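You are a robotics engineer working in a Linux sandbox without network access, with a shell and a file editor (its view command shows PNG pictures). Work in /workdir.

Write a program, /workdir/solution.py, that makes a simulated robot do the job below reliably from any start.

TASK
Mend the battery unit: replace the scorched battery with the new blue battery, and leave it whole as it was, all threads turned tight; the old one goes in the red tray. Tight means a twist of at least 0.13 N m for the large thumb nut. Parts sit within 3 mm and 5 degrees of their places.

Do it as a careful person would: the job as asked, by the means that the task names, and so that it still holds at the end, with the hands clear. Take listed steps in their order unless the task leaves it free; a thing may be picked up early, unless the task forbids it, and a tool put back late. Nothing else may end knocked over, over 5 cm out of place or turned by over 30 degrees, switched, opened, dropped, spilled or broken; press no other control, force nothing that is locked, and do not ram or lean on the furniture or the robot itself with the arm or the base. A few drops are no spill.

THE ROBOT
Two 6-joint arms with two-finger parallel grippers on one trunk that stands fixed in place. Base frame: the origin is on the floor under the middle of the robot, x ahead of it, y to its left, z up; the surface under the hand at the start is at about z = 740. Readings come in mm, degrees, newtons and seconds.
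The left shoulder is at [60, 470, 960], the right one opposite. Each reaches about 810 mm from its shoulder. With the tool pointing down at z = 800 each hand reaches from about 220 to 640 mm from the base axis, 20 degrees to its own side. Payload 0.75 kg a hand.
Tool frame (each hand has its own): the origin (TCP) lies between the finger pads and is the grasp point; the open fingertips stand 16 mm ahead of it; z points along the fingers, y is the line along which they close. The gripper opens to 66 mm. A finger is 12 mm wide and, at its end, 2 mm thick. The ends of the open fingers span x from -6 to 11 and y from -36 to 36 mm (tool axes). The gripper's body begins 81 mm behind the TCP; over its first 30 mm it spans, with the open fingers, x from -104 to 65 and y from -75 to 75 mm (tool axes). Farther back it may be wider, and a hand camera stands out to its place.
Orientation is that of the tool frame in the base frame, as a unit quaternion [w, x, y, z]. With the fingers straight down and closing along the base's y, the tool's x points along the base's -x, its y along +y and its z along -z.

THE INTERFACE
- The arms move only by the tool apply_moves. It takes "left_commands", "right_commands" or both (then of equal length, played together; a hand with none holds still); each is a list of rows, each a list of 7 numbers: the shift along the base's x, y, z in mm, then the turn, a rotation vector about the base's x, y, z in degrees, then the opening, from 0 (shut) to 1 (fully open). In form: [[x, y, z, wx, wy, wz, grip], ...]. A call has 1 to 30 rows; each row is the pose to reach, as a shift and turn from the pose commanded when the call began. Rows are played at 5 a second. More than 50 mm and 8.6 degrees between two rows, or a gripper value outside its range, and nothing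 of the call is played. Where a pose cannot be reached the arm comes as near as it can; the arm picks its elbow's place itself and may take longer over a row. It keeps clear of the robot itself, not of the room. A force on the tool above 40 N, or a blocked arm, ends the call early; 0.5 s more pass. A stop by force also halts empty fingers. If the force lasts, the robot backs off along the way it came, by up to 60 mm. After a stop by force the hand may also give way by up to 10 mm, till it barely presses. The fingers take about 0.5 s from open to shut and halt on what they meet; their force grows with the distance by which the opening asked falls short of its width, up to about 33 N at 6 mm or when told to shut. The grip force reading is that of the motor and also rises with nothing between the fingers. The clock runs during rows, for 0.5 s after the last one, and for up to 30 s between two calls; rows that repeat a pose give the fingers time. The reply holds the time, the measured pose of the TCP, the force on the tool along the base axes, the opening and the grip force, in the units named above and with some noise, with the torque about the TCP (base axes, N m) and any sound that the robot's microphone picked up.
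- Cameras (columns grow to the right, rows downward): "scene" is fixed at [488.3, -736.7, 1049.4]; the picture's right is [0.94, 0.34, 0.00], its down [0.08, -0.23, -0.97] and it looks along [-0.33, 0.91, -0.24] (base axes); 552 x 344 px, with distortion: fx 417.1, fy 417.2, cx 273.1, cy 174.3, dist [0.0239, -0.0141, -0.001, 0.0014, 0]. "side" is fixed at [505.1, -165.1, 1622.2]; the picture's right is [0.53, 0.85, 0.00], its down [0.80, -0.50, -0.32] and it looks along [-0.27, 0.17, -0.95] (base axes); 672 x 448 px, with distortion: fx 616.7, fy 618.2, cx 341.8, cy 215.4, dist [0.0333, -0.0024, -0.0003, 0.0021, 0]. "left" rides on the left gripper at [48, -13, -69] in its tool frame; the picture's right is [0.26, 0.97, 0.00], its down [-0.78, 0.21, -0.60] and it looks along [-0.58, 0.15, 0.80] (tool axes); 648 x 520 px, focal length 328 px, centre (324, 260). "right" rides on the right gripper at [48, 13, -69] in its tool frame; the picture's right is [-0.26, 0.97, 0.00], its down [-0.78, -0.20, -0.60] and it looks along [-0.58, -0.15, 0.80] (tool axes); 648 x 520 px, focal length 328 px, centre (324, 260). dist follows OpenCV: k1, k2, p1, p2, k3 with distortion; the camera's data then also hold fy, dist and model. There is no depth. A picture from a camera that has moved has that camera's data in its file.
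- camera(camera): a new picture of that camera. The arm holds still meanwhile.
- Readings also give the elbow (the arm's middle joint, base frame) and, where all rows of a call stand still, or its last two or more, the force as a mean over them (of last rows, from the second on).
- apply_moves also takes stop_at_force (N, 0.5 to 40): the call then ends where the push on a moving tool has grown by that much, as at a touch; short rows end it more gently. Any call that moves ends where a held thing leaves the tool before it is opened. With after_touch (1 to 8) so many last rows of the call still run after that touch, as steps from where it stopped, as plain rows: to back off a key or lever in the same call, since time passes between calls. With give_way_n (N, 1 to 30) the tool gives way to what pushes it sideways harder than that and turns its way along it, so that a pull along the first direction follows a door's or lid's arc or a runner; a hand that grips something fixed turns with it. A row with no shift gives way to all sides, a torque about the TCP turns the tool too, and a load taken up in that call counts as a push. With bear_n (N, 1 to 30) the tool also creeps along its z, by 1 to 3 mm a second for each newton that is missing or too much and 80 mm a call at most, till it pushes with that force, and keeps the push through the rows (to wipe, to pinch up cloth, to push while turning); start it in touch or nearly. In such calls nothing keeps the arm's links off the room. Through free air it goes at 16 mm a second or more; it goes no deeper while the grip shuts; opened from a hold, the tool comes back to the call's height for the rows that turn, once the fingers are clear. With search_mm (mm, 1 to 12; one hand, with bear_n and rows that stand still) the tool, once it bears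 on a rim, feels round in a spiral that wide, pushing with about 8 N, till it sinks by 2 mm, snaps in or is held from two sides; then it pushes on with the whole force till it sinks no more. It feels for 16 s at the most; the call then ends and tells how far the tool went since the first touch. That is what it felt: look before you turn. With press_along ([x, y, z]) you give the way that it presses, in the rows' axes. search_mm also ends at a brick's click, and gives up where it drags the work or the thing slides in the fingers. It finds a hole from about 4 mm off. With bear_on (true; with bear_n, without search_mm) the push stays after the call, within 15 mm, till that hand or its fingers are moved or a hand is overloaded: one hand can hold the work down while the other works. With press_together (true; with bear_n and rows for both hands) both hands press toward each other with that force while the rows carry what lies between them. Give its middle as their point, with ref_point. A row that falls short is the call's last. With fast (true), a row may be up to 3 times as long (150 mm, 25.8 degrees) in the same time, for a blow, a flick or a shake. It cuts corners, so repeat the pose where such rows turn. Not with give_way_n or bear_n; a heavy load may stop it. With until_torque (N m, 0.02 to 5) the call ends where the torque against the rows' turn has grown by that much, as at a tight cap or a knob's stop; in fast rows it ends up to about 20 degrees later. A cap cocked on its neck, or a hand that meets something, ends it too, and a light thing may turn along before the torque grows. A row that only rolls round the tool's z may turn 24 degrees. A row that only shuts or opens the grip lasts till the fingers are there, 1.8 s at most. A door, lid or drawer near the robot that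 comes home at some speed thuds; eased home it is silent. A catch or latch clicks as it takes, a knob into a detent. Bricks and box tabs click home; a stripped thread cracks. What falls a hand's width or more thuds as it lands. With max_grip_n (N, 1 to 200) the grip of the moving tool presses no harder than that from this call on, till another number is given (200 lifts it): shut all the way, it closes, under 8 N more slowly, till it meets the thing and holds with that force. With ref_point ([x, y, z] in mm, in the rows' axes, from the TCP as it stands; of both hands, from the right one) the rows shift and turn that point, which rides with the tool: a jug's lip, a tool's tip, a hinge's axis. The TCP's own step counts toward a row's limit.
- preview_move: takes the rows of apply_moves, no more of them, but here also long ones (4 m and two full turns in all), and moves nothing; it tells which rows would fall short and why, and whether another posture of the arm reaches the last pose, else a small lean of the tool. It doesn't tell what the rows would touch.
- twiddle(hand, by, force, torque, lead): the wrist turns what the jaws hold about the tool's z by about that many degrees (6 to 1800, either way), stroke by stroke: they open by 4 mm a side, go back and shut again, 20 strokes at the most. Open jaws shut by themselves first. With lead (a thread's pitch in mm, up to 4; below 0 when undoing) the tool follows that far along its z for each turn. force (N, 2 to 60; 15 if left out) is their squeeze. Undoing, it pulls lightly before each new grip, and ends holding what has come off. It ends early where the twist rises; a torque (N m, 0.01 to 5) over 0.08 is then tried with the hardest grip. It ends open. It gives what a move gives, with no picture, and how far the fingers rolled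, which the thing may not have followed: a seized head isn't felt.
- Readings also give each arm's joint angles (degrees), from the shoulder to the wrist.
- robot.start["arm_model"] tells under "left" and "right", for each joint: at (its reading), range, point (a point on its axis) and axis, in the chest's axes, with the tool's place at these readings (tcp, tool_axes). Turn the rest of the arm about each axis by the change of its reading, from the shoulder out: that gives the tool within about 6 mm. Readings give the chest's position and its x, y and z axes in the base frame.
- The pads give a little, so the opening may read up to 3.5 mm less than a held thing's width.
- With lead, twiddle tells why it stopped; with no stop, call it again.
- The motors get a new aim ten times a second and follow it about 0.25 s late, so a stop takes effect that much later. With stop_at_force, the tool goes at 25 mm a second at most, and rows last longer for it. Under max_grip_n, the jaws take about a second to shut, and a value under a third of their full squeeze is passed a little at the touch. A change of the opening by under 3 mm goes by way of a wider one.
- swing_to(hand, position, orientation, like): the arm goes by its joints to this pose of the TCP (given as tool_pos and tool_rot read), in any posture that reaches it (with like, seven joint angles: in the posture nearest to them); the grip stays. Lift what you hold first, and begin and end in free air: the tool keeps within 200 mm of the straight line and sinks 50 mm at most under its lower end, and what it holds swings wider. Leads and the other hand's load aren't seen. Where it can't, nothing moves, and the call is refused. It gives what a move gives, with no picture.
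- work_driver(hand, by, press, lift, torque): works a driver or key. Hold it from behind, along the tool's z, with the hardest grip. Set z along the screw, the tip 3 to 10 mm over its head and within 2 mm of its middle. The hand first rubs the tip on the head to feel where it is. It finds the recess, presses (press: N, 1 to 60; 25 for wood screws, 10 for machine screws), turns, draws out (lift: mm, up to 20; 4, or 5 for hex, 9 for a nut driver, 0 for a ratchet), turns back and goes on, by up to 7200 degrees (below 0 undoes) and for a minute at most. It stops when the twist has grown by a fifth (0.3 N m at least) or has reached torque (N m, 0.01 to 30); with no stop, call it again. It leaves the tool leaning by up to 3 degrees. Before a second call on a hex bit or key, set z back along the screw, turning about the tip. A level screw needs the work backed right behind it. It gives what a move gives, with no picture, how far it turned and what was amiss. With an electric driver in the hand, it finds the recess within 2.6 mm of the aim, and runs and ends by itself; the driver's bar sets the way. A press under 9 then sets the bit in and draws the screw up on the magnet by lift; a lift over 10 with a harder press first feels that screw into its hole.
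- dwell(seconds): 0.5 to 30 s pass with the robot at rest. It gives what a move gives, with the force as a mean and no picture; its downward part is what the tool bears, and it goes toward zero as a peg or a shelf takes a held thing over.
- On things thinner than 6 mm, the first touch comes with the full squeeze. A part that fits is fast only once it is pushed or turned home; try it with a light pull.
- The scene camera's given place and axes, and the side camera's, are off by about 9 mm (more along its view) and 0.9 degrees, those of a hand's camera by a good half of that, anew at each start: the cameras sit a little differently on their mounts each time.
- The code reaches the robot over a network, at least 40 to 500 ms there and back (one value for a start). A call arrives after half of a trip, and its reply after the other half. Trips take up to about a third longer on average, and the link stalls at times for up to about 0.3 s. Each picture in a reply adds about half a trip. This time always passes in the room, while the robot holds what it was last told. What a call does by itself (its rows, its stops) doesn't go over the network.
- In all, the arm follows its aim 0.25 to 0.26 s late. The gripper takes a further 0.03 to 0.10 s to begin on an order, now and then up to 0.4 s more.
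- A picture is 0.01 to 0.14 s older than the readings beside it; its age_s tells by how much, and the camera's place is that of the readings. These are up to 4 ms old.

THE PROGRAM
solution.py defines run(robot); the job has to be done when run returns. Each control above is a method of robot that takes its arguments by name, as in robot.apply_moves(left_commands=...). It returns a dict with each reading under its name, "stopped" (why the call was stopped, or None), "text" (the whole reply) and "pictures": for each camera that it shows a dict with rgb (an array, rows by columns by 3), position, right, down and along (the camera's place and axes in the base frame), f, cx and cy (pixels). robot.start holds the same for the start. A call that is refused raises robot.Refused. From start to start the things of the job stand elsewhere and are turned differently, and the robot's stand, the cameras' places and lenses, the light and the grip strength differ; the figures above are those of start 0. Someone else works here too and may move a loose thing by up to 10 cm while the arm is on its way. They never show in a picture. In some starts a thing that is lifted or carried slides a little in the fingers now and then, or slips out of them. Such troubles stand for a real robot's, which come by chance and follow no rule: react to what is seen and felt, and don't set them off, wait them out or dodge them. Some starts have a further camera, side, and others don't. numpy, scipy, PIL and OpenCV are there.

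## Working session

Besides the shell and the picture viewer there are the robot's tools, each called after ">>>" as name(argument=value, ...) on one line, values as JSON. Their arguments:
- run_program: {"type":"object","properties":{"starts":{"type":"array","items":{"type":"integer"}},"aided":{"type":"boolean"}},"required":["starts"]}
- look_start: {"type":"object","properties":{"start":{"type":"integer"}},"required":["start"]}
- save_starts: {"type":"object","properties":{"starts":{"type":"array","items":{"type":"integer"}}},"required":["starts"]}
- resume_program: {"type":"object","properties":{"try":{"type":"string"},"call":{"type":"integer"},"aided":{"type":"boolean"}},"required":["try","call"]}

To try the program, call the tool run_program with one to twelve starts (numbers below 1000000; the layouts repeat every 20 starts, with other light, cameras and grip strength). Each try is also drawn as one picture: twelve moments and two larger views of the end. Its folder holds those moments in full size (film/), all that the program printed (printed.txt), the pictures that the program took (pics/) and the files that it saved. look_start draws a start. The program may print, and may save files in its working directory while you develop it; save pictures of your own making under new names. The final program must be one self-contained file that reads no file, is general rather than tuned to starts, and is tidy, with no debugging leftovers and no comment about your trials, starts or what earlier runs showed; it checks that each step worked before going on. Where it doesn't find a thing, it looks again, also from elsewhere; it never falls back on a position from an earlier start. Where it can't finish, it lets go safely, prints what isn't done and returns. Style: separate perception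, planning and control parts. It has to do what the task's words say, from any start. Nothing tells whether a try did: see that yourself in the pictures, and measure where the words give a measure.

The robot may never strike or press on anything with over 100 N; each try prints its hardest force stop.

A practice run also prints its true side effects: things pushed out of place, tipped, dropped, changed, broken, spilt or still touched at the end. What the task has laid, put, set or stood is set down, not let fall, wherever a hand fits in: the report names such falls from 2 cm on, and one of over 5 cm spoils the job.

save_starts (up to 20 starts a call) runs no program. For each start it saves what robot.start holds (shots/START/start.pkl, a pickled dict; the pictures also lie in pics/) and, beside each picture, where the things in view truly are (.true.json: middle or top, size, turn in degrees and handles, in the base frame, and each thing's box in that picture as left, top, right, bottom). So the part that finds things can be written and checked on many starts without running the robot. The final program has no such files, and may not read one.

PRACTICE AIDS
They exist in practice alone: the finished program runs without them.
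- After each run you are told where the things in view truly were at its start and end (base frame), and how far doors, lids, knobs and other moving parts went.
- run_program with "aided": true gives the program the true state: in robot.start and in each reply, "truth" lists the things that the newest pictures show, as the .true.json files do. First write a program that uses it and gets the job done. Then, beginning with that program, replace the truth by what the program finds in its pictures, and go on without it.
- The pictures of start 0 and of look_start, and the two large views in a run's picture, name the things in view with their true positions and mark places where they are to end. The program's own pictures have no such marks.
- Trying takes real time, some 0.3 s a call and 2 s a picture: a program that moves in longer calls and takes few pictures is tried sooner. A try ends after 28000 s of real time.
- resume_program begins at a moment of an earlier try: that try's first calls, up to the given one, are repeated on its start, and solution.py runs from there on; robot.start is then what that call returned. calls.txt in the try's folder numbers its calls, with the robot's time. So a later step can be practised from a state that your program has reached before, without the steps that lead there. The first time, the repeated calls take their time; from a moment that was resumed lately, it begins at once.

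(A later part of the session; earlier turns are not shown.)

```bash
cd /workdir; cat src/f_scene.py
```

```text
# ======================================================================================
# Perception: where the parts are
# ======================================================================================

class Sight:
    """A picture of a hand's camera, with where the hand was."""

    def __init__(self, view, arm):
        self.view, self.arm = view, arm
        self.joints, self.place, self.finger_solids = arm.joints, arm.place, finger_solids(arm.gap)

    @property
    def tool(self):
        return self.arm.true_pose(self.joints, self.place)

    @property
    def camera(self):
        return self.tool @ self.arm.mount

    @property
    def fingers(self):
        tool = self.tool
        return [solid.placed(tool) for solid in self.finger_solids]

    def level(self, seen, z):
        """The level pose at height z that lies on the same line of sight as the seen one."""
        eye = self.camera[:3, 3]
        return level_pose(*(eye + (seen[:3, 3] - eye) * (z - eye[2]) / (seen[2, 3] - eye[2])), yaw_of(seen))

    def shows_well(self, place):
        """Whether a place lies close by, well inside the picture, and is seen aslant."""
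        way, local = place - self.camera[:3, 3], carry(inverse(self.camera), place)
        return length(way) < 190 and length(way[:2]) > 0.25 * length(way) and self.view.contains(self.view.project(local), 50)

    def plan(self, grid, names, solids):
        """The named colours at a grid of points, from -1 (not at all) to 1; 0 where hidden."""
        camera = self.camera
        local = carry(inverse(camera), grid)
        pixels = self.view.project(local)
        seen = self.view.contains(pixels, 1) & (local[..., 2] > 20)
        for solid in self.fingers + solids:
            seen[seen] = ~solid.hides(camera[:3, 3], grid[seen], margin=1.5)
        return {name: (2 * self.view.sample(pixels, self.view.colours[name]) - 1) * seen for name in names}


class Registration:
    """A Kalman filter for how far the arms' readings are off, and for where the case stands.

    An arm's error is an offset of each joint, a shift of its foot, and a passing rest at the tool
    that changes with the posture.  The filter's last three numbers are the case's x, y and yaw."""

    LASTING = (1.5, 0.6, 0.7, 3.5, 2.0, 3.0, 4.0, 3.0, 2.0)
    PASSING = (0.8, 0.8, 0.7, 0.4, 0.5, 0.25)

    def __init__(self, arms):
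        self.columns = {arm: np.arange(15 * k, 15 * k + 15) for k, arm in enumerate(arms)}
        self.covariance = np.diag(np.square(np.r_[np.tile(self.LASTING + self.PASSING, len(arms)), 0, 0, 0]))
        self.looked_from = {arm: arm.tool for arm in arms}
        for arm in arms:    # the joints' offsets largely cancel in the tool's place
            effect = self._tool_effect(arm, arm.joints)[:3]
            gain = self.covariance @ effect.T @ np.linalg.inv(self.doubt(effect) + 5.0 ** 2 * np.eye(3))
            self.covariance -= gain @ effect @ self.covariance

    def _tool_effect(self, arm, joints):
        effect = np.zeros((6, len(self.covariance)))
        effect[:, self.columns[arm]] = np.c_[arm.kinematics.forward(joints)[1], np.eye(6)[:, :3], np.eye(6)]
        return effect

    def effect(self, sight, pivot, case=None):
        """The step that the pivot seems to make for each of the filter's numbers; it may ride on the case."""
        def lever(origin):
            result = np.eye(6)
            result[:3, 3:] = np.radians(np.cross(np.eye(3), pivot[:3, 3] - origin[:3, 3])).T
            return np.kron(np.eye(2), pivot[:3, :3].T) @ result

        effect = -lever(sight.tool) @ self._tool_effect(sight.arm, sight.joints)
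        if case is not None:
            effect[:, -3:] = lever(case)[:, (0, 1, 5)]
        return effect

    def doubt(self, effect):
        return effect @ self.covariance @ effect.T

    def learn(self, effect, doubt, fit):
        """Correct the arms by a fit; returns the correction of the case."""
        gain = self.covariance @ effect.T @ np.linalg.inv(doubt)
        self.covariance = (self.covariance + self.covariance.T) / 2 + gain @ (fit.spread - doubt) @ gain.T
        change = gain @ fit.step
        for arm, columns in self.columns.items():
            arm.error = arm.error + change[columns]
        return np.r_[change[-3:-1], 0, 0, 0, change[-1]]

    def follow(self, arm):
        """Let the passing error fade by the way that the arm has gone since it last looked."""
        way, self.looked_from[arm] = motion(self.looked_from[arm], arm.tool), arm.tool
        keep = np.exp(-0.03 - (length(way[:3]) + length(way[3:])) / 150)
        passing = self.columns[arm][-6:]
        self.covariance[passing] *= keep
        self.covariance[:, passing] *= keep
        self.covariance[passing, passing] += (1 - keep ** 2) * np.square(self.PASSING)
        arm.error = arm.error * np.r_[np.ones(9), np.full(6, keep)]

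    def loosen_case(self, shift, yaw):
        self.covariance[-3:, -3:] += np.diag(np.square([shift, shift, yaw]))


Match = namedtuple("Match", "merit pose lying")


class Scene:
    """The parts, and how they are found and followed in pictures."""

    # How far a part may be from where it is expected: three shifts and three turns.
    FIXED = (0.2, 0.2, 0.2, 0.15, 0.15, 0.1)
    NEAR = (4, 4, 0.4, 0.4, 0.4, 3)
    FOUND = (12, 12, 10, 3, 3, 8)
    FALLEN = (8, 8, 2, 1, 1, 10)
    LOOSE = (8, 8, 10, 8, 8, 8)
    HELD = (3, 3, 3, 3, 3, 3)

    def __init__(self, arms):
        self.registration = Registration(arms)
        self.case, self.bar, self.nut, self.tray = case_part(), bar_part(), nut_part(), tray_part()
        self.good = battery_part("good battery", "blue")
        self.old = battery_part("scorched battery", "brown")
        self.new = battery_part("new battery", "blue")
        self.parts = [self.case, self.tray, self.good, self.old, self.new, self.bar, self.nut]
        self.case.rest, self.case.mounted = level_pose(0, 0, BENCH), True
        for part in (self.good, self.old, self.bar, self.nut):
            part.rest, part.mounted = self.seat(part), True

    def seat(self, part):
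        """Where the part belongs.  The case's y points from the scorched battery to the good one."""
        middle = POCKET_FLOOR + BATTERY_HALF[2]
        bar = middle + BATTERY_HALF[2] + BAR_HALF[2]
        places = {self.good: (0, POCKET_Y, middle), self.old: (0, -POCKET_Y, middle),
                  self.new: (0, -POCKET_Y, middle), self.bar: (0, 0, bar),
                  self.nut: (0, 0, bar + BAR_HALF[2] + NUT_HALF_HEIGHT)}
        return self.case.pose @ pose(places[part])

    def off_seat(self, part, p):
        """How far the pose p lies from the part's seat; end for end makes no difference."""
        between = inverse(self.seat(part)) @ p
        return between[:3, 3], tilt_of(between), 0.0 if part is self.nut else wrap(yaw_of(between), 180)

    def seated(self, part, p):
        shift, tilt, yaw = self.off_seat(part, p)
        return np.abs(shift).max() < 2.5 and tilt < 3 and abs(yaw) < 3

    def in_tray(self, part):
        return outside(self.tray.pose, part.pose[:3, 3], TRAY_HALF) < -BATTERY_HALF[1] and not part.perched

    def held(self, arm):
        return next((part for part in self.parts if part.holder is arm), None)

    def tops(self, points, margin=0.0, skip=None):
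        """How high above the bench the resting parts reach within the margin of each point."""
        tops = np.zeros(points.shape[:-1])
        for part in self.parts:
            if part.known and part.holder is None and part is not skip:
                slant = np.abs(part.rest[2, :2]) @ part.half[:2]
                for block in part.blocks:
                    near = outside(part.rest @ pose((*block.centre, 0)), points, block.half) < margin
                    tops = np.maximum(tops, near * (part.rest[2, 3] + block.top + slant - BENCH))
        return tops

    def _placed(self, part, p):
        """The poses of the part and of all that is mounted on it, were it at p."""
        if part is not self.case:
            return {part: p}
        shift = p @ inverse(part.pose)
        return {member: shift @ member.pose for member in self.parts if member.mounted}

    def _outline(self, sight, placed):
        """What the camera sees of the placed parts.  The nut rides up and down, so it tells nothing of the case."""
        eye = sight.camera[:3, 3]
        poses = {**{part: part.pose for part in self.parts if part.known}, **placed}
        solids = {part: part.solid.placed(p) for part, p in poses.items()}
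        return Outline.joined(
            in_sight(part.outline(carry(inverse(p), eye)).placed(p), eye,
                     sight.fingers + [solid for other, solid in solids.items() if other is not part])
            for part, p in placed.items() if part is not self.nut or self.case not in placed)

    def _match(self, sight, part, guess, leeway, learn=False):
        """Lay the part's outline on the picture near the guess; None where it doesn't fit there.
        With learn, what the leeway doesn't account for is put down to the arm and to the case."""
        pivot = guess @ pose((0, 0, DECK)) if part is self.case else guess
        if part is self.nut and part.holder is sight.arm:    # too small to tell its distance and slant well
            leeway = (*leeway[:2], 2.0, 0.3, 0.3, 0.01)
        effect = self.registration.effect(sight, pivot, self.case.pose if part.mounted else None)
        own = np.diag(np.square(leeway))
        doubt = own if part.holder else own + self.registration.doubt(effect)
        fit = best_fit(sight.view, sight.camera, lambda shift: self._outline(sight, self._placed(part, shift @ guess)),
                       pivot, doubt)
        note('    fit', part.name, part.lying, round(fit.support, 2), fit.points, fit.step, np.sqrt(np.diag(fit.spread))[:3], fit.surprise)  #dbg
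        support, points = (0.45, 20) if part is self.nut else (0.65, 80 if part is self.case and not learn else 28)
        vague = max(fit.spread[0, 0], fit.spread[1, 1]) > (5.0 if part in (self.case, self.tray) else 2.5) ** 2
        if fit.support < support or fit.points < points or fit.surprise > 5.5 or vague:
            return None
        if not learn:
            return Match(merit(fit), nudged(pivot, fit.step) @ inverse(pivot) @ guess, part.lying)
        self._put_case(moved(self.case.pose, self.registration.learn(effect, doubt, fit)))
        return Match(merit(fit), nudged(guess, own @ np.linalg.solve(doubt, fit.step)), part.lying)

    def fit(self, sight, part, guess, leeway, learn=False):
        """The part's pose by its outline near the guess, or None."""
        match = self._match(sight, part, guess, leeway, learn)
        return match.pose if match else None

    def _overlay_nut(self, sight, place, ground, roll, yaw, reach):
        """Match the nut's marks near the line of sight to a place, for one way to lie on a ground so high."""
        lying, eye, to_camera = 90 * round(roll / 90), sight.camera[:3, 3], inverse(sight.camera)
        rotation = turn((0, 0, yaw)) @ turn(roll * self.nut.hinge)
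        z = BENCH + ground + np.abs(turn(roll * self.nut.hinge)[2]) @ (NUT_RIM, 0, NUT_HALF_HEIGHT)
        body = pose(sight.level(pose(place), z)[:3, 3], rotation)
        solids = [part.solid.placed(part.pose) for part in self.parts if part.known and part is not self.nut]
        marks = in_sight(nut_marks(carry(inverse(body), eye)).placed(body), eye, sight.fingers + solids)
        score, way = best_overlay(sight.view, marks.placed(to_camera), carry(to_camera, body[:3, 3]), reach)
        place = sight.level(pose(carry(sight.camera, way)), z)[:3, 3]
        disc = np.array([ring_outline(place, radius, "metal").points for radius in (5.0, 8.5)])
        coloured = sight.view.sample(sight.view.project(carry(to_camera, disc)), sight.view.colours["vivid"]).mean()
        under, beside = self.tops(disc, skip=self.nut), self.tops(place, 15.0, skip=self.nut)
        rests = abs(under.max() - ground) < 2 if roll == lying else under.min() - 2 < ground < beside - 2
        # Marks are found by chance more readily where the collar or the flutes show, and among other parts.
        score -= 0.18 * (lying != UPRIGHT) + 0.12 * (roll != lying) + 0.15 * (beside > TRAY_WALL + 1)
        return Match(score - 0.5 * coloured - 0.4 * (not rests), pose(place, rotation @ turn(-lying * self.nut.hinge)), lying)

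    def _spot_nut(self, sight, guess):
        """The matches for the nut about the guess: the best of all the ways to lie there, if it is good enough."""
        place = guess[:3, 3]
        grounds = np.unique(self.tops(plan_grid(place, (16, 16), 4.0, 0.0), skip=self.nut).round())
        rolls = (25, 50, ON_SIDE, 130, 155) if len(grounds) > 1 else (ON_SIDE,)
        ways = [(UPRIGHT, yaw_of(guess)), (UPSIDE_DOWN, yaw_of(guess))]
        ways += [(roll, yaw) for roll in rolls for yaw in range(0, 360, 20 if roll == ON_SIDE else 45)]
        tried = [(self._overlay_nut(sight, place, ground, roll, yaw, 13.0), ground, roll, yaw)
                 for ground in grounds for roll, yaw in ways]
        best = max((self._overlay_nut(sight, match.pose[:3, 3], ground, roll, yaw + twist, 2.0)
                    for match, ground, roll, yaw in sorted(tried, key=lambda trial: -trial[0].merit)[:4]
                    for twist in ((-10, -5, 0, 5, 10) if roll % 180 else (0,))), key=lambda match: match.merit)
        note('    nut', best.lying, best.merit, best.pose[:3, 3], tilt_of(best.pose), grounds)  #dbg
        return [best] if best.merit > 0.5 else []

    def _pattern(self, part, yaw, step):
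        """The part's bands as masks of a plan view; the lower parts of a group show only in part."""
        grid = plan_grid((0, 0), np.full(2, length(part.half[:2]) + 20), step, 0.0)
        covered, masks = np.zeros(grid.shape[:2], bool), []
        for member, p in reversed(self._placed(part, level_pose(0, 0, 0, yaw)).items()):
            distance = outside(p, grid, member.half, member.rounding)
            for band in member.bands:
                mask = (distance > band.inner) & (distance < band.outer) & ~covered
                if member is part or (band.sign > 0 and band.colour in HUES):
                    masks.append((band.colour, (band.sign * mask / max(mask.sum(), 1)).astype(np.float32)))
            covered |= distance < 1
        return masks

    def _search(self, sight, part, ground):
        """Likely poses of the part, if it lies so high above the bench, the best first."""
        step, half = (1.25, (150, 150)) if part is self.nut else (3.0, (300, 400))
        middle = BENCH + ground + (0 if part is self.case else part.half[2])
        top = BENCH + DECK + BATTERY_HALF[2] if part is self.case else middle + part.half[2]
        grid = plan_grid(part.pose[:2, 3] if part is self.nut else sight.tool[:2, 3], half, step, top)
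        yaws = [0] if part is self.nut else range(0, 360 if part is self.case else 180, 10)
        if part is self.case and part.known:
            yaws = yaw_of(part.pose) + np.arange(-60, 61, 10)
        patterns = [self._pattern(part, yaw, step) for yaw in yaws]
        solids = [other.solid.placed(other.pose) for other in self.parts if other.known and other is not part
                  and (other.holder or (other.mounted and part is not self.case))]
        colours = sight.plan(grid, {name for name, _ in patterns[0]}, solids)
        scores = np.array([np.mean([cv2.filter2D(colours[name], -1, mask, borderType=cv2.BORDER_CONSTANT)
                                    for name, mask in pattern], 0) for pattern in patterns])
        if part is self.nut:
            scores *= np.abs(self.tops(grid, skip=part) - ground) < 5
        found = []
        while scores.max() > 0.3 and len(found) < (5 if part is self.nut else 3):
            k, row, column = np.unravel_index(scores.argmax(), scores.shape)
            guess = level_pose(*grid[row, column, :2], middle, yaws[k])
            if part is self.nut:    # a ring of edges is a weak sign, so its marks are checked as well
                ways = [(UPRIGHT, 0)] + [(ON_SIDE, yaw) for yaw in range(0, 180, 30) if ground == 0]
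                worth = max(self._overlay_nut(sight, guess[:3, 3], ground, *way, 6.0).merit for way in ways)
            found.append((worth if part is self.nut else scores.max(), sight, guess))
            scores *= np.linalg.norm(grid - grid[row, column], axis=2) > 25
        return found

    def _put_case(self, p):
        for member, place in self._placed(self.case, p).items():
            member.put(place, member.mounted)

    def track(self, sight, part):
        """Follow a resting part that lies about where it is believed to; tells whether it does."""
        if part is self.nut:
            return part.known and self._take_best(sight, part, self._spot_nut(sight, part.pose))
        leeway = self.FIXED if part is self.case else self.LOOSE if part.perched else self.NEAR
        seen = self.fit(sight, part, part.pose, leeway, learn=not part.perched) if part.known else None
        if seen is not None and part is not self.case:
            part.rest = seen if part.perched else level_pose(*seen[:2, 3], part.rest[2, 3], yaw_of(seen))
        return seen is not None

    def hints(self, sights, part, fallen):
        """Where the pictures seem to show the part, the best first; a fallen one may lie on the unit."""
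        part.lying, grounds = UPRIGHT, [0.0]
        if fallen:
            steps = (DECK, DECK + BATTERY_HALF[2], DECK + BATTERY_HALF[2] + 2 * BAR_HALF[2])
            grounds += steps if part is self.nut else steps[:1]
        found = [hit for sight in sights for ground in grounds for hit in self._search(sight, part, ground)]
        return [(sight, guess) for _, sight, guess in sorted(found, key=lambda hit: -hit[0])
                if part is not self.new or length(guess[:2, 3] - self.good.pose[:2, 3]) > 15][:7]

    def locate(self, sights, part):
        """Search whole pictures for a part that stands upright on the bench."""
        for sight, guess in [(sights[-1], part.pose)] * part.known + self.hints(sights, part, fallen=False):
            note('   candidate', part.name, guess[:3, 3], yaw_of(guess))  #dbg
            seen = self.fit(sight, part, guess, self.FOUND)
            if seen is not None and self._take(sight, part, seen):
                return True
        return False

    def _ways_to_lie(self, sight, part, guess):
        """The matches for all the ways in which the part may lie about the guess."""
        ground = self.tops(guess[:3, 3], 5.0, skip=part)
        for part.lying, yaw in part.ways:
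            start = sight.level(guess, BENCH + ground + part.half[2]) @ level_pose(0, 0, 0, yaw)
            aslant = self.tops(guess[:3, 3], length(part.half[:2]), skip=part) > TRAY_WALL + 1
            match = self._match(sight, part, start, self.LOOSE if aslant else self.FALLEN)
            if match:
                yield match

    def identify(self, sight, part, expected):
        """Find a part that may have fallen, and tell how it lies, in a picture from close by."""
        guesses = []
        for guess in [expected] + [guess for _, guess in self.hints([sight], part, fallen=True)]:
            if sight.shows_well(guess[:3, 3]) and all(length(guess[:2, 3] - other[:2, 3]) > 10 for other in guesses):
                guesses.append(guess)
        return self._take_best(sight, part, [match for guess in guesses[:4] for match in (
            self._spot_nut(sight, guess) if part is self.nut else self._ways_to_lie(sight, part, guess))])

    def _take_best(self, sight, part, matches):
        note('   identify', part.name, [(m.lying, round(m.merit, 2), m.pose[:3, 3].round().tolist()) for m in sorted(matches, key=lambda m: -m.merit)[:4]])  #dbg
        for match in sorted(matches, key=lambda match: -match.merit):
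            part.lying = match.lying
            if self._take(sight, part, match.pose):
                return True
        return False

    def _take(self, sight, part, seen):
        """Accept a pose that a search has found, unless the part cannot lie there."""
        if part is self.case:
            self._put_case(sight.level(seen, BENCH))
            self.registration.loosen_case(40, 15)
            return self.track(sight, part)
        if part is self.new and length(seen[:3, 3] - self.good.pose[:3, 3]) < 15:
            return False
        footprint = carry(seen, plan_grid((0, 0), 0.9 * part.half, 2.5, 0.0))
        ground = self.tops(footprint, skip=part).max() * (part is not self.tray)
        height = seen[2, 3] - part.half[2] - BENCH
        if not -25 < height < ground + 25:
            return False
        fits = part is not self.tray and part.lying == UPRIGHT
        if fits and part is self.nut and self.bar.mounted and length(self.off_seat(part, seen)[0][:2]) < 2.5:
            part.put(raised(self.seat(part), np.clip(self.off_seat(part, seen)[0][2], 0, THREAD_LENGTH)), mounted=True)
        elif fits and self.seated(part, seen):
            part.put(self.seat(part), mounted=True)
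        elif ground > TRAY_WALL + 1 and (height > 5 or tilt_of(seen) > 15):
            part.put(seen, perched=True)
        else:
            floor = TRAY_WALL if 0 < ground <= TRAY_WALL + 1 else 0.0
            part.put(sight.level(seen, BENCH + floor + part.half[2]))
        return True

    def find(self, sight, part):
        if self.track(sight, part):
            return True
        if part in (self.case, self.tray):
            return self.locate([sight], part)
        return self.identify(sight, part, part.pose)

    def track_held(self, sight):
        """See how the held part sits in the fingers."""
        part = self.held(sight.arm)
        if part is self.nut and part.lying != UPRIGHT:
            return
        for leeway in (self.HELD, self.LOOSE):
            seen = self.fit(sight, part, part.pose, leeway)
            if seen is not None:
                if part is self.nut:
                    note('    nut z', (seen - part.pose)[2, 3])  #dbg
                    seen[:3, 3] = sight.level(seen, part.pose[2, 3])[:3, 3]
                part.in_hand = inverse(sight.tool) @ seen
                break
        part.sits_well = seen is not None and tilt_of(part.in_hand) < 12

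    def measure_nut(self, sight):
        """How high the nut stands above its seat on the stud, or None if it isn't on the stud."""
        seen = self.fit(sight, self.nut, self.nut.pose, (0.3, 0.3, 1.5, 0.3, 0.3, 0.01))
        if seen is None:
            return None
        rise = self.off_seat(self.nut, seen)[0][2]
        self.nut.rest = raised(self.seat(self.nut), rise)
        return rise


def large_patches(mask, cells):
    labels, sizes = cv2.connectedComponentsWithStats(mask.astype(np.uint8))[1:3]
    return mask & (sizes[labels, cv2.CC_STAT_AREA] >= cells)


class BenchMap:
    """Which places on the bench have been seen bare."""

    STEP = 4.0

    def __init__(self, scene):
        self.scene = scene
        self.grid = plan_grid((420, 0), (280, 520), self.STEP, BENCH)
        self.bare = np.zeros(self.grid.shape[:2], bool)
        self.clutter = ~self.bare
        self.front = 0.0    # the x of its front edge

    def _colours(self, sight, *names):
        return sight.plan(self.grid, names, [part.solid.placed(part.pose) for part in self.scene.parts if part.known])

    def draw(self, sights):
        """Judge each place by the picture that shows it most from above."""
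        bare = np.array([self._colours(sight, "bare")["bare"] for sight in sights])
        slant = np.array([np.linalg.norm(self.grid - sight.camera[:3, 3], axis=2) for sight in sights])
        bare = np.take_along_axis(bare, np.where(bare == 0, np.inf, slant).argmin(0)[None], 0)[0] > 0
        self.bare = large_patches(~large_patches(~bare, 4), 1000)

    def mark_clutter(self):
        """Clutter is whatever lies behind the bench's front edge and is no part of the job."""
        front = np.argmax(self.bare.mean(1) > 0.3 * self.bare.mean(1).max())
        self.clutter = ~self.bare & (self.scene.tops(self.grid, 20) == 0)
        self.clutter[:front + 4] = False
        self.front = self.grid[front, 0, 0]

    def recheck(self, sight):
        """Strike out the places near the hand where something coloured lies now."""
        near = np.linalg.norm(self.grid[..., :2] - sight.tool[:2, 3], axis=2) < 130
        coloured = np.maximum(*self._colours(sight, "blue", "red").values()) > 0
        self.bare &= ~(large_patches(coloured, 12) & near)

    def _at(self, field, points):
        cells = np.rint((points[..., :2] - self.grid[0, 0, :2]) / self.STEP).astype(int)
        return field[tuple(np.clip(cells[..., k], 0, field.shape[k] - 1) for k in (0, 1))]

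    def room(self, points, skip):
        """The distance from each point to the nearest place that isn't free."""
        free = np.pad((self.bare & (self.scene.tops(self.grid, 2, skip) == 0))[1:-1, 1:-1], 1)
        return self._at(self.STEP * cv2.distanceTransform(free.astype(np.uint8), cv2.DIST_L2, 5), points)

    def cluttered(self, points):
        return self._at(cv2.blur(self.clutter.astype(np.float32), (7, 7)), points)
```

```bash
cd /workdir; cat src/h_plan.py src/e_models.py
```

```text
# ======================================================================================
# Planning: which hand takes a part how, and where it sets it down
# ======================================================================================

Grip = namedtuple("Grip", "width opening poses")    # poses: of the tool, in the part's frame
Goals = namedtuple("Goals", "poses costs exact")    # poses that a part may end in; exact ones need a square grasp
Move = namedtuple("Move", "cost arm grasp goal")


def turned(p, yaws):
    return np.array([p @ level_pose(0, 0, 0, yaw) for yaw in yaws])


class Planner:
    """Costs are in mm of detour that would be worth making to avoid something."""

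    RELAY, STRETCHED, BLOCKED = 250.0, 500.0, 2000.0
    CLEARANCE = 9.0
    TIPPING = 30.0    # a part on its side that is set down so slanted falls upright

    def __init__(self, scene, bench, arms):
        self.scene, self.bench, self.arms = scene, bench, arms
        self.misses = []    # tool poses at which a grasp has failed

    def grip(self, part):
        """A battery is taken near one end, where the finger passes the stud."""
        if part is self.scene.nut:
            yaws = range(0, 360, 180 if part.lying == ON_SIDE else 45)
            return Grip(22.4, 44.0, [hand_pose((0, 0, 13 if part.lying == UPRIGHT else 12), yaw) for yaw in yaws])
        if part is self.scene.bar:
            width = 2 * part.half[0] - 0.6
            return Grip(width, width + 14.6, [hand_pose((0, 0, 12.5), yaw) @ pose((-3, 0, 0)) for yaw in (-90, 90)])
        width = 2 * part.half[1] - 0.7
        height, opening = (TIP_Z, width + 9.7) if part.mounted else (13.0, width + 12.7)
        return Grip(width, opening, [hand_pose((0, 0, height), yaw) @ pose((-19, 0, 0)) for yaw in (0, 180)])

    def _leaning_grasps(self, part):
        """The grasps, with the hand leaning to either side about the fingers' pads."""
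        pad = pose((np.mean(TIP_X), 0, TIP_Z - 4))
        return [(grasp @ nudged(pad, (0, 0, 0, 0, lean, 0)) @ inverse(pad), abs(lean))
                for grasp in self.grip(part).poses for lean in (-32, -16, 16, 32)]

    def _fingertips(self, part, back=0.0):
        return np.array([finger_corner(side, self.grip(part).opening, back, near, True)
                         for near in (0, 1) for side in (-1, 1)])

    def _cost(self, arm, part, tools):
        """How ill each of these tool poses suits the arm when it works on the part."""
        def placed(points):
            return np.einsum("nij,pj->npi", tools[:, :3, :3], points) + tools[:, None, :3, 3]

        def strikes(points, margin, depth):
            return (BENCH + self.scene.tops(points, margin, skip=part) > points[..., 2] + depth).any(1)

        spare, roll = arm.spare_reach(tools), np.abs(arm.roll_at(tools))
        tilt = np.degrees(np.arccos(np.clip(-tools[:, 2, 2], -1, 1)))
        corners = placed(HAND_CORNERS)
        on_platform = ((corners[..., 0] < PLATFORM_FRONT + 15) & (corners[..., 2] < PLATFORM_TOP + 12)).any(1)
        knuckles = placed(np.concatenate([knuckle_corners(side, self.grip(part).opening) for side in (-1, 1)]))
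        blocked = strikes(placed(self._fingertips(part)), 2.0, 5.0) | strikes(knuckles, 5.0, -2.0) | (spare < 2)
        cost = (2 * np.maximum(50 - spare, 0) + self.STRETCHED * (spare < 20) + self.BLOCKED * blocked
                + 0.5 * np.maximum(roll - 120, 0) + 2 * tilt + 60 * strikes(placed(self._fingertips(part, 16)), 0.0, 0.0)
                + (self.bench.cluttered(corners) * np.maximum(BENCH + 140 - corners[..., 2], 0)).sum(1) / 2)
        if tilt.max() > 10:
            cost += self.BLOCKED / 2 * strikes(np.concatenate([corners, knuckles], 1), 30.0, -12.0)
        for miss in self.misses:
            near = np.linalg.norm(tools[:, :3, 3] - miss[:3, 3], axis=1) < 12
            cost += self.BLOCKED / 2 * (near & (np.abs(tools - miss)[:, :3, :3].max((1, 2)) < 0.4))
        return np.where((spare < -15) | (roll > 163) | (tilt > 38) | on_platform, np.inf, cost)

    def seat(self, part):
        poses = turned(self.scene.seat(part), range(0, 360, 90 if part is self.scene.nut else 180))
        return Goals(poses, np.zeros(len(poses)), True)

    def tray(self):
        """In the middle of the tray, and lengthwise if the arm can."""
        yaws = np.arange(0, 360, 15)
        middle = self.scene.tray.pose @ pose((0, 0, TRAY_WALL - TRAY_HALF[2] + self.scene.old.half[2]))
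        return Goals(turned(middle, yaws), 0.5 * np.abs(wrap(yaws, 180)), False)

    def _footprints(self, part, poses):
        """Points under the part, and under the fingers that open beside it, for each pose."""
        body = plan_grid((0, 0), part.half, part.half[:2].min() - 0.01, 0.0).reshape(-1, 3)
        ends = part.half * [(x, y, 0) for x in (-1, 1) for y in (-1, 1)]
        points = np.concatenate([body, ends] + [carry(grasp, self._fingertips(part)) for grasp in self.grip(part).poses[:4]])
        return np.einsum("nij,pj->npi", poses[:, :3, :3], points) + poses[:, None, :3, 3]

    def room(self, part, poses):
        return self.bench.room(self._footprints(part, poses), skip=part).min(1)

    def parking(self, part, onward):
        """Free places on the bench from which some hand can take the part on to its goals."""
        scene = self.scene
        places = plan_grid(scene.case.pose[:2, 3], (220, 340), 10.0, BENCH + part.half[2]).reshape(-1, 3)
        places = places[self.bench.room(places, skip=part) > part.half[:2].min() + 8]
        yaws = yaw_of(part.pose) + np.arange(0, 360, 90 if part is scene.nut else 30)
        poses = np.tile(turned(np.eye(4), yaws), (len(places), 1, 1))
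        poses[:, :3, 3] = np.repeat(places, len(yaws), 0)
        room = self.room(part, poses)
        poses, room = poses[room > 8], room[room > 8]
        costs = 0.4 * np.linalg.norm(poses[:, :2, 3] - scene.case.pose[:2, 3], axis=1) + 4 * np.maximum(26 - room, 0)
        if part in (scene.nut, scene.bar):    # leave free what both hands reach
            tools = np.tile(hand_pose((0, 0, 0)), (*self._footprints(part, poses).shape[:2], 1, 1))
            tools[..., :3, 3] = self._footprints(part, poses)
            costs += 500 * np.all([arm.spare_reach(tools) > 20 for arm in self.arms], 0).mean(1)
        if part is scene.nut:    # it rolls if it is let fall
            costs += 1.5 * np.maximum(self.bench.front + 90 - poses[:, 0, 3], 0)
        costs += np.min([self._cost(arm, part, poses @ grasp)
                         + (self._cost(arm, part, onward.poses @ grasp) + onward.costs).min()
                         for arm in self.arms for grasp in self.grip(part).poses[::len(self.grip(part).poses) // 2]], 0)
        if part.lying == ON_SIDE:
            tipped = turn(-self.TIPPING * part.hinge)
            poses = poses @ pose((0, 0, np.abs(tipped[2]) @ part.half - part.half[2]), tipped)
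        return Goals(poses[np.isfinite(costs)], costs[np.isfinite(costs)], False)

    def _grasps(self, part, square):
        """The ways to take the part, with their costs, the best first."""
        def rated(grasps):
            return [(self._cost(arm, part, (part.pose @ grasp)[None])[0] + lean, arm, grasp)
                    for arm in self.arms for grasp, lean in grasps]

        if part.holder:
            return [(0.0, part.holder, inverse(part.in_hand))]
        ways = rated([(grasp, 0) for grasp in self.grip(part).poses])
        if not square and not part.mounted and (part.perched or part.lying != UPRIGHT
                                                or min(cost for cost, _, _ in ways) > self.RELAY / 2):
            ways += rated(self._leaning_grasps(part))
        return sorted(ways, key=lambda way: way[0])

    def hemmed_in(self, part):
        """Whether the fingers find no room beside the part."""
        return not part.mounted and self.BLOCKED <= self._grasps(part, False)[0][0] < np.inf

    def choose(self, part, goals):
        """The best way to bring the part to one of the goals; its cost is infinite if there is none."""
        best = Move(np.inf, None, None, None)
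        for first, arm, grasp in self._grasps(part, goals.exact)[:24]:
            if len(goals.poses) and first + goals.costs.min() < best.cost:
                tools = goals.poses @ grasp
                rolling = np.abs(arm.roll_at(tools) - arm.roll_at(part.pose @ grasp))
                costs = first + goals.costs + self._cost(arm, part, tools) + 0.15 * rolling
                if costs.min() < best.cost:
                    best = Move(costs.min(), arm, grasp, goals.poses[costs.argmin()])
        return best

    def next_move(self, part, goals):
        """The first move toward the goals, and whether it only hands the part on by way of the bench."""
        if goals.exact and (part.perched or part.lying != UPRIGHT):
            return self.choose(part, self.parking(part, goals)), True
        direct = self.choose(part, goals)
        if direct.cost > self.RELAY:
            relay = self.choose(part, self.parking(part, goals))
            if relay.cost + self.RELAY < direct.cost:
                return relay, True
        return direct, False

    def drag(self, part):
        """The arm that slides a part toward more room with its shut fingertips, where it presses, and the shift."""
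        shifts = 40 * ring_outline(np.zeros(3), 1.0, "dark").points
        body = carry(part.pose, plan_grid((0, 0), 0.8 * part.half, 4.0, 0.0)).reshape(-1, 3)
        foot = part.pose[2, 3] - part.half[2] - BENCH
        hindered = sum((self.scene.tops(body + share * shifts[:, None], 0.0, skip=part) > foot + 5).sum(1)
                       for share in (0.25, 0.5, 1.0))
        shift = shifts[np.argmin(hindered - self.bench.room(body + shifts[:, None], skip=part).mean(1))]
        top = part.pose[:3, 3] + (0, 0, part.half[2] + TIP_Z)
        return (*self._best_tool(part, lambda yaw: hand_pose(top, yaw) @ pose((-np.mean(TIP_X), 0, 0))), shift)

    def _best_tool(self, part, tool_at):
        """The arm, and the turn of the hand, that suit best."""
        tools = np.array([tool_at(yaw) for yaw in range(0, 360, 45)])
        costs = np.array([self._cost(arm, part, tools) + 0.2 * np.abs(arm.roll_at(tools)) - 0.1 * arm.spare_reach(tools)
                          for arm in self.arms])
        a, k = np.unravel_index(costs.argmin(), costs.shape)
        return self.arms[a], tools[k]

    def close_view(self, part, place):
        """The arm and the tool's pose from which the camera sees a place closely and aslant."""
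        height = max(self.scene.tops(place, 75.0, skip=part) + 32, self.scene.tops(place, 5.0, skip=part) + 62)
        return self._best_tool(part, lambda yaw: hand_pose((*place[:2], BENCH + height), yaw) @ pose((20, 0, 0)))

    def lookouts(self, arm, place):
        """Poses from which the camera sees the bench all round a place."""
        return [arm.within_reach(hand_pose((place[0] + ahead, place[1], BENCH + 160))) for ahead in (-25, 45, -95)]

    def meeting(self, giver, taker, part):
        """For passing a part that is upside down: the giver's tool pose, level and toward the other arm,
        and the grasp on the part's true top that keeps the taker's fingers farthest from the giver's."""
        side = np.sign(giver.kinematics.shoulder[1])
        place = (self.scene.case.pose[0, 3] - 30, 0.0, BENCH + 170)
        tool = pose(place, turn((-90 * side, 0, 0))) @ hand_pose((0, 0, 0))
        lying, part.lying = part.lying, UPRIGHT
        grasps, part.lying = self.grip(part).poses, lying
        tips = np.array([(np.mean(TIP_X), y, TIP_Z) for y in (-part.half[1], part.half[1])])

        def worth(grasp):
            between = part.in_hand @ part.body @ grasp
            apart = np.linalg.norm(carry(between, tips)[:, None] - tips, axis=2).min()
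            return min(apart, 12.0) - 0.05 * abs(taker.posture(tool @ between)[5])

        return tool, max(grasps, key=worth)

    def route(self, part, goal):
        """Tool poses that carry the held part to above the goal, no higher than need be."""
        start, radius = part.pose, length(part.half[:2])
        places = np.linspace(start[:2, 3], goal[:2, 3], int(length(goal[:2, 3] - start[:2, 3]) / 22) + 2)
        tops = np.maximum(self.scene.tops(places, radius + 22, skip=part), 2 * TRAY_HALF[2])
        tops = np.where(self.bench.cluttered(places) > 0.2, np.maximum(tops, STUD_TOP), tops)
        if abs(wrap(yaw_of(goal) - yaw_of(start))) > 30:
            tops[0] = max(tops[0], STUD_TOP)
        heights = BENCH + tops + self.CLEARANCE + max(np.abs(p[2, :3]) @ part.half for p in (start, goal))
        poses = [raised(start, heights[0] - start[2, 3])]
        poses += [pose((*place, z), goal[:3, :3]) for place, z in zip(places, heights)]
        return [p @ inverse(part.in_hand) for p in poses]

    def viewpoints(self, arm, wide):
        """High places on the arm's own side; from each the camera sees a strip across the bench."""
        side = np.sign(arm.kinematics.shoulder[1])
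        places = ((260, 340), (380, 340), (500, 300)) if wide else ((230, 140), (330, 140), (430, 140))
        return [arm.within_reach(hand_pose((x, side * y, BENCH + 350)), 30) for x, y in places]

    def resting_place(self, arm):
        return hand_pose((300.0, 330.0 * np.sign(arm.kinematics.shoulder[1]), BENCH + 260))


# ======================================================================================
# Perception: models of the parts and of the fingers
# ======================================================================================

def finger_corner(side, gap, back, near, outer):
    """A corner of a finger's cross-section, so far back from its tip."""
    y = gap / 2 + (TIP_THICKNESS + FLARE_OUTER * back if outer else FLARE_INNER * back)
    return np.array([TIP_X[near] + FLARE_X[near] * back, side * y, TIP_Z - back])


def finger_outline(gap):
    parts = []
    for side in (-1, 1):
        corner = lambda back, near, outer: finger_corner(side, gap, back, near, outer)
        parts += [line_outline(corner(2, 1, 1), corner(32, 1, 1), (1, 0.2 * side, 0), "dark"),
                  line_outline(corner(2, 0, 0), corner(50, 0, 0), (-1, -side, 0), "dark"),
                  line_outline(corner(0, 0, 0) + (1, 0, 0), corner(0, 1, 0) - (1, 0, 0),
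                               (0, -side, 0.3), "dark", spacing=1.0)]
    return Outline.joined(parts)


def knuckle_corners(side, gap):
    return np.array([(x, side * (gap / 2 + y), z) for y in (3, 24)
                     for x, z in ((15, -22), (28, -42), (33, -62), (-20, -22), (-23, -42), (-25, -62))])


def finger_solids(gap):
    solids = []
    for side in (-1, 1):
        blade = [finger_corner(side, gap, back, near, outer)
                 for back in (0, 60) for near in (0, 1) for outer in (0, 1)]
        solids += [Solid.hull(blade), Solid.hull(knuckle_corners(side, gap))]
    return solids


def case_outline(eye):
    middle = np.array([0, 0, DECK - CASE_HALF[2]])
    parts = [box_outline(eye - middle, CASE_HALF, CASE_ROUNDING, "dark", foot_trust=0.0).placed(pose(middle))]
    for side in (-1, 1):
        parts.append(rectangle_outline(np.array([0, side * POCKET_Y, DECK]), POCKET_HALF, "dark", 0.3))
    return Outline.joined(parts)


def battery_outline(eye, tone):
    parts = [box_outline(eye, BATTERY_HALF, BATTERY_ROUNDING, tone, foot_trust=0.3)]
    if eye[2] > BATTERY_HALF[2]:
        parts.append(rectangle_outline(np.array([0, 0, BATTERY_HALF[2]]), LABEL_HALF, "light"))
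    return Outline.joined(parts)


def bar_outline(eye):
    parts = [box_outline(eye, BAR_HALF, 0.0, "yellow", foot_trust=0.7)]
    top = BAR_HALF[2] * np.sign(eye[2])
    for y, radius in ((-PIN_Y, BAR_END_HOLE), (0, BAR_HOLE), (PIN_Y, BAR_END_HOLE)):
        parts.append(ring_outline(np.array([0, y, top]), radius, -np.array(TONES["yellow"]), count=10))
    return Outline.joined(parts)


def tray_outline(eye):
    return box_outline(eye, TRAY_HALF, 1.0, "red", foot_trust=0.3)


def nut_outline(eye):
    """The face of the nut's head."""
    top = np.array([0, 0, NUT_HALF_HEIGHT])
    return Outline.joined([ring_outline(top, NUT_RIM, "metal", count=48), ring_outline(top, NUT_HOLE, "metal")])


def nut_marks(eye):
    """What tells how the nut lies: its contour, its flutes, its dark hole, and the collar's near edge,
    which counts against it where the plain face should be.  Each kind of mark shares a weight."""
    way, end = unit(eye), np.sign(eye[2])
    head = Solid.disc(NUT_RIM - 1.2, COLLAR_TOP + 1.2, NUT_HALF_HEIGHT)
    collar = Solid.disc(COLLAR_RADIUS - 1.2, -NUT_HALF_HEIGHT, COLLAR_TOP)
    contour = [in_sight(cylinder_outline(eye, NUT_RIM, COLLAR_TOP, NUT_HALF_HEIGHT, "metal"), eye, [collar])]
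    marks = []
    if way[2] > -0.8:
        contour.append(in_sight(cylinder_outline(eye, COLLAR_RADIUS, -NUT_HALF_HEIGHT, COLLAR_TOP, "metal"), eye, [head]))
    if abs(way[2]) < 0.8:
        side = Outline.joined(ring_outline((0, 0, z), NUT_RIM, "metal", count=36) for z in (0, 2, 4))
        side = side[side.out @ way > 0.35]
        marks.append((Outline(side.points, (0, 0, 1), side.along, "metal"), 0.7 * ramp(abs(way[2]), 0.9, 0.3)))
    if abs(way[2]) > 0.3:
        edge = Outline.joined(ring_outline((0, 0, end * z), COLLAR_RADIUS, "metal", count=36) for z in (6, 4.7))
        weight = 0.4 * ramp(abs(way[2]), 0.2, 0.8)
        marks += [(ring_outline((0, 0, end * NUT_HALF_HEIGHT), NUT_HOLE - 0.2, "dark"), weight),
                  (edge[edge.out @ unit(way * (1, 1, 0)) > 0.5], -end * weight)]
    return Outline.joined(mark.placed(np.eye(4), weight / max(len(mark), 1))
                          for mark, weight in [(Outline.joined(contour), 1.0)] + marks)


def calibrate_mount(view, mount, gap):
    """The camera's place on the hand, from the outline of the open fingers."""
    outline = finger_outline(gap)
    seen = outline.placed(inverse(mount))
    normals = image_normals(view, seen)[1]
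    across, deep = np.arange(-10, 10.1, 1.0), np.arange(-18, 18.1, 1.5)
    shifts = np.stack(np.meshgrid(across, across, deep), -1).reshape(-1, 3)
    pixels = view.project(seen.points - shifts[:, None])
    image = cv2.GaussianBlur(np.log(view.rgb.max(2) + 0.1), (0, 0), 1.5)
    contrast = view.sample(pixels + 3 * normals, image) - view.sample(pixels - 3 * normals, image)
    best = shifts[(np.clip(contrast, 0, 0.8) * view.contains(pixels)).mean(1).argmax()]
    mount = mount @ pose(best)
    fit = align(view, mount, outline.placed, mount, np.diag(np.square([4, 4, 6, 0.35, 0.35, 0.35])), (6, 4, 3, 2))
    return mount @ inverse(nudged(np.eye(4), fit.step)), fit


# Seen from above, a part is a set of bands: each has, or lacks, a colour between two distances
# from the part's contour (below 0 is inside).  What it stands in the way with is a set of blocks.
Band = namedtuple("Band", "colour sign inner outer")
Block = namedtuple("Block", "centre half top")


UPRIGHT, ON_SIDE, UPSIDE_DOWN = 0, 90, 180    # how far a part has rolled over


class Part:
    """A thing of the job.  Its frame has z upward; one that has toppled lies rolled about its hinge
    in that frame.  While a hand holds it, its pose follows that hand."""

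    def __init__(self, name, size, outline, solid, bands, blocks=None, rounding=0.0, hinge=(0, 1, 0), ways=()):
        self.name, self.bands, self.rounding = name, bands, rounding
        self._size, self._outline, self._solid, self._blocks = np.array(size, float), outline, solid, blocks
        self.hinge, self.ways = np.array(hinge, float), [(UPRIGHT, 0), *ways]    # each way to lie has a yaw
        self.lying = UPRIGHT
        self.rest = None         # where it was seen last
        self.known = False       # it is believed to be there still
        self.mounted = False     # it is a part of the unit
        self.perched = False     # it lies on other parts, at a height and slant that must be seen
        self.holder, self.in_hand = None, None
        self.sits_well = False   # it was last seen about square in the fingers

    @property
    def body(self):
        return pose(rotation=turn(self.lying * self.hinge))

    @property
    def half(self):
        return np.abs(self.body[:3, :3]) @ self._size

    @property
    def solid(self):
        return self._solid.placed(self.body)

    @property
    def blocks(self):
        return self._blocks or [Block((0, 0), self.half[:2], self.half[2])]

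    def outline(self, eye):
        return self._outline(carry(inverse(self.body), eye)).placed(self.body)

    @property
    def pose(self):
        return self.rest if self.holder is None else self.holder.tool @ self.in_hand

    def put(self, p, mounted=False, perched=False):
        self.rest, self.known, self.mounted, self.perched, self.holder = p, True, mounted, perched, None

    def attach(self, arm):
        self.in_hand = inverse(arm.tool) @ self.pose
        self.in_hand[1, 3] = 0.0
        self.holder, self.mounted, self.perched = arm, False, False

    def lose(self):
        self.rest, self.known, self.mounted, self.holder = self.pose, False, False, None


def case_part():
    body = Solid.box(CASE_HALF).placed(pose((0, 0, DECK - CASE_HALF[2])))
    blocks = [Block((0, 0), CASE_HALF[:2], DECK), Block((0, 0), np.full(2, STUD_RADIUS), STUD_TOP)]
    blocks += [Block((0, y), np.full(2, PIN_RADIUS), PIN_TOP) for y in (-PIN_Y, PIN_Y)]
    return Part("case", CASE_HALF, case_outline, body, [Band("dark", 1, -99, -3), Band("dark", -1, 10, 18)], blocks)


def battery_part(name, colour):
    ball = unit([(x, y, z) for x in (-1, 0, 1) for y in (-1, 0, 1) for z in (-1, 0, 1) if x or y or z])
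    solid = Solid(ball, np.abs(ball) @ (BATTERY_HALF - BATTERY_ROUNDING) + BATTERY_ROUNDING)
    bands = [Band(colour, 1, -7, -1), Band("labelled" if colour == "blue" else colour, 1, -99, -9),
             Band(colour, -1, 7, 14)]
    return Part(name, BATTERY_HALF, lambda eye: battery_outline(eye, colour), solid, bands, rounding=BATTERY_ROUNDING,
                hinge=(1, 0, 0), ways=[(UPSIDE_DOWN, 0), (ON_SIDE, 0), (ON_SIDE, 180)])


def bar_part():
    return Part("clamp bar", BAR_HALF, bar_outline, Solid.box(BAR_HALF),
                [Band("yellow", 1, -99, -1), Band("yellow", -1, 5, 12)], ways=[(ON_SIDE, 0)])


def nut_part():
    bands = [Band("edge", 1, -1.5, 1), Band("edge", 1, -10, -8), Band("edge", -1, 6, 10)]
    return Part("thumb nut", (NUT_RADIUS, NUT_RADIUS, NUT_HALF_HEIGHT), nut_outline,
                Solid.disc(NUT_RADIUS, -NUT_HALF_HEIGHT, NUT_HALF_HEIGHT), bands, rounding=NUT_RADIUS)


def tray_part():
    (x, y, z), wall = TRAY_HALF, TRAY_WALL / 2
    floor = Solid.box((x, y, wall)).placed(pose((0, 0, wall - z)))
    blocks = [Block((0, 0), TRAY_HALF[:2], TRAY_WALL - z)]
    for sign in (-1, 1):
        blocks += [Block((sign * (x - wall), 0), np.array([wall, y]), z),
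                   Block((0, sign * (y - wall)), np.array([x, wall]), z)]
    return Part("red tray", TRAY_HALF, tray_outline, floor, [Band("red", 1, -99, -3), Band("red", -1, 10, 20)], blocks)
```

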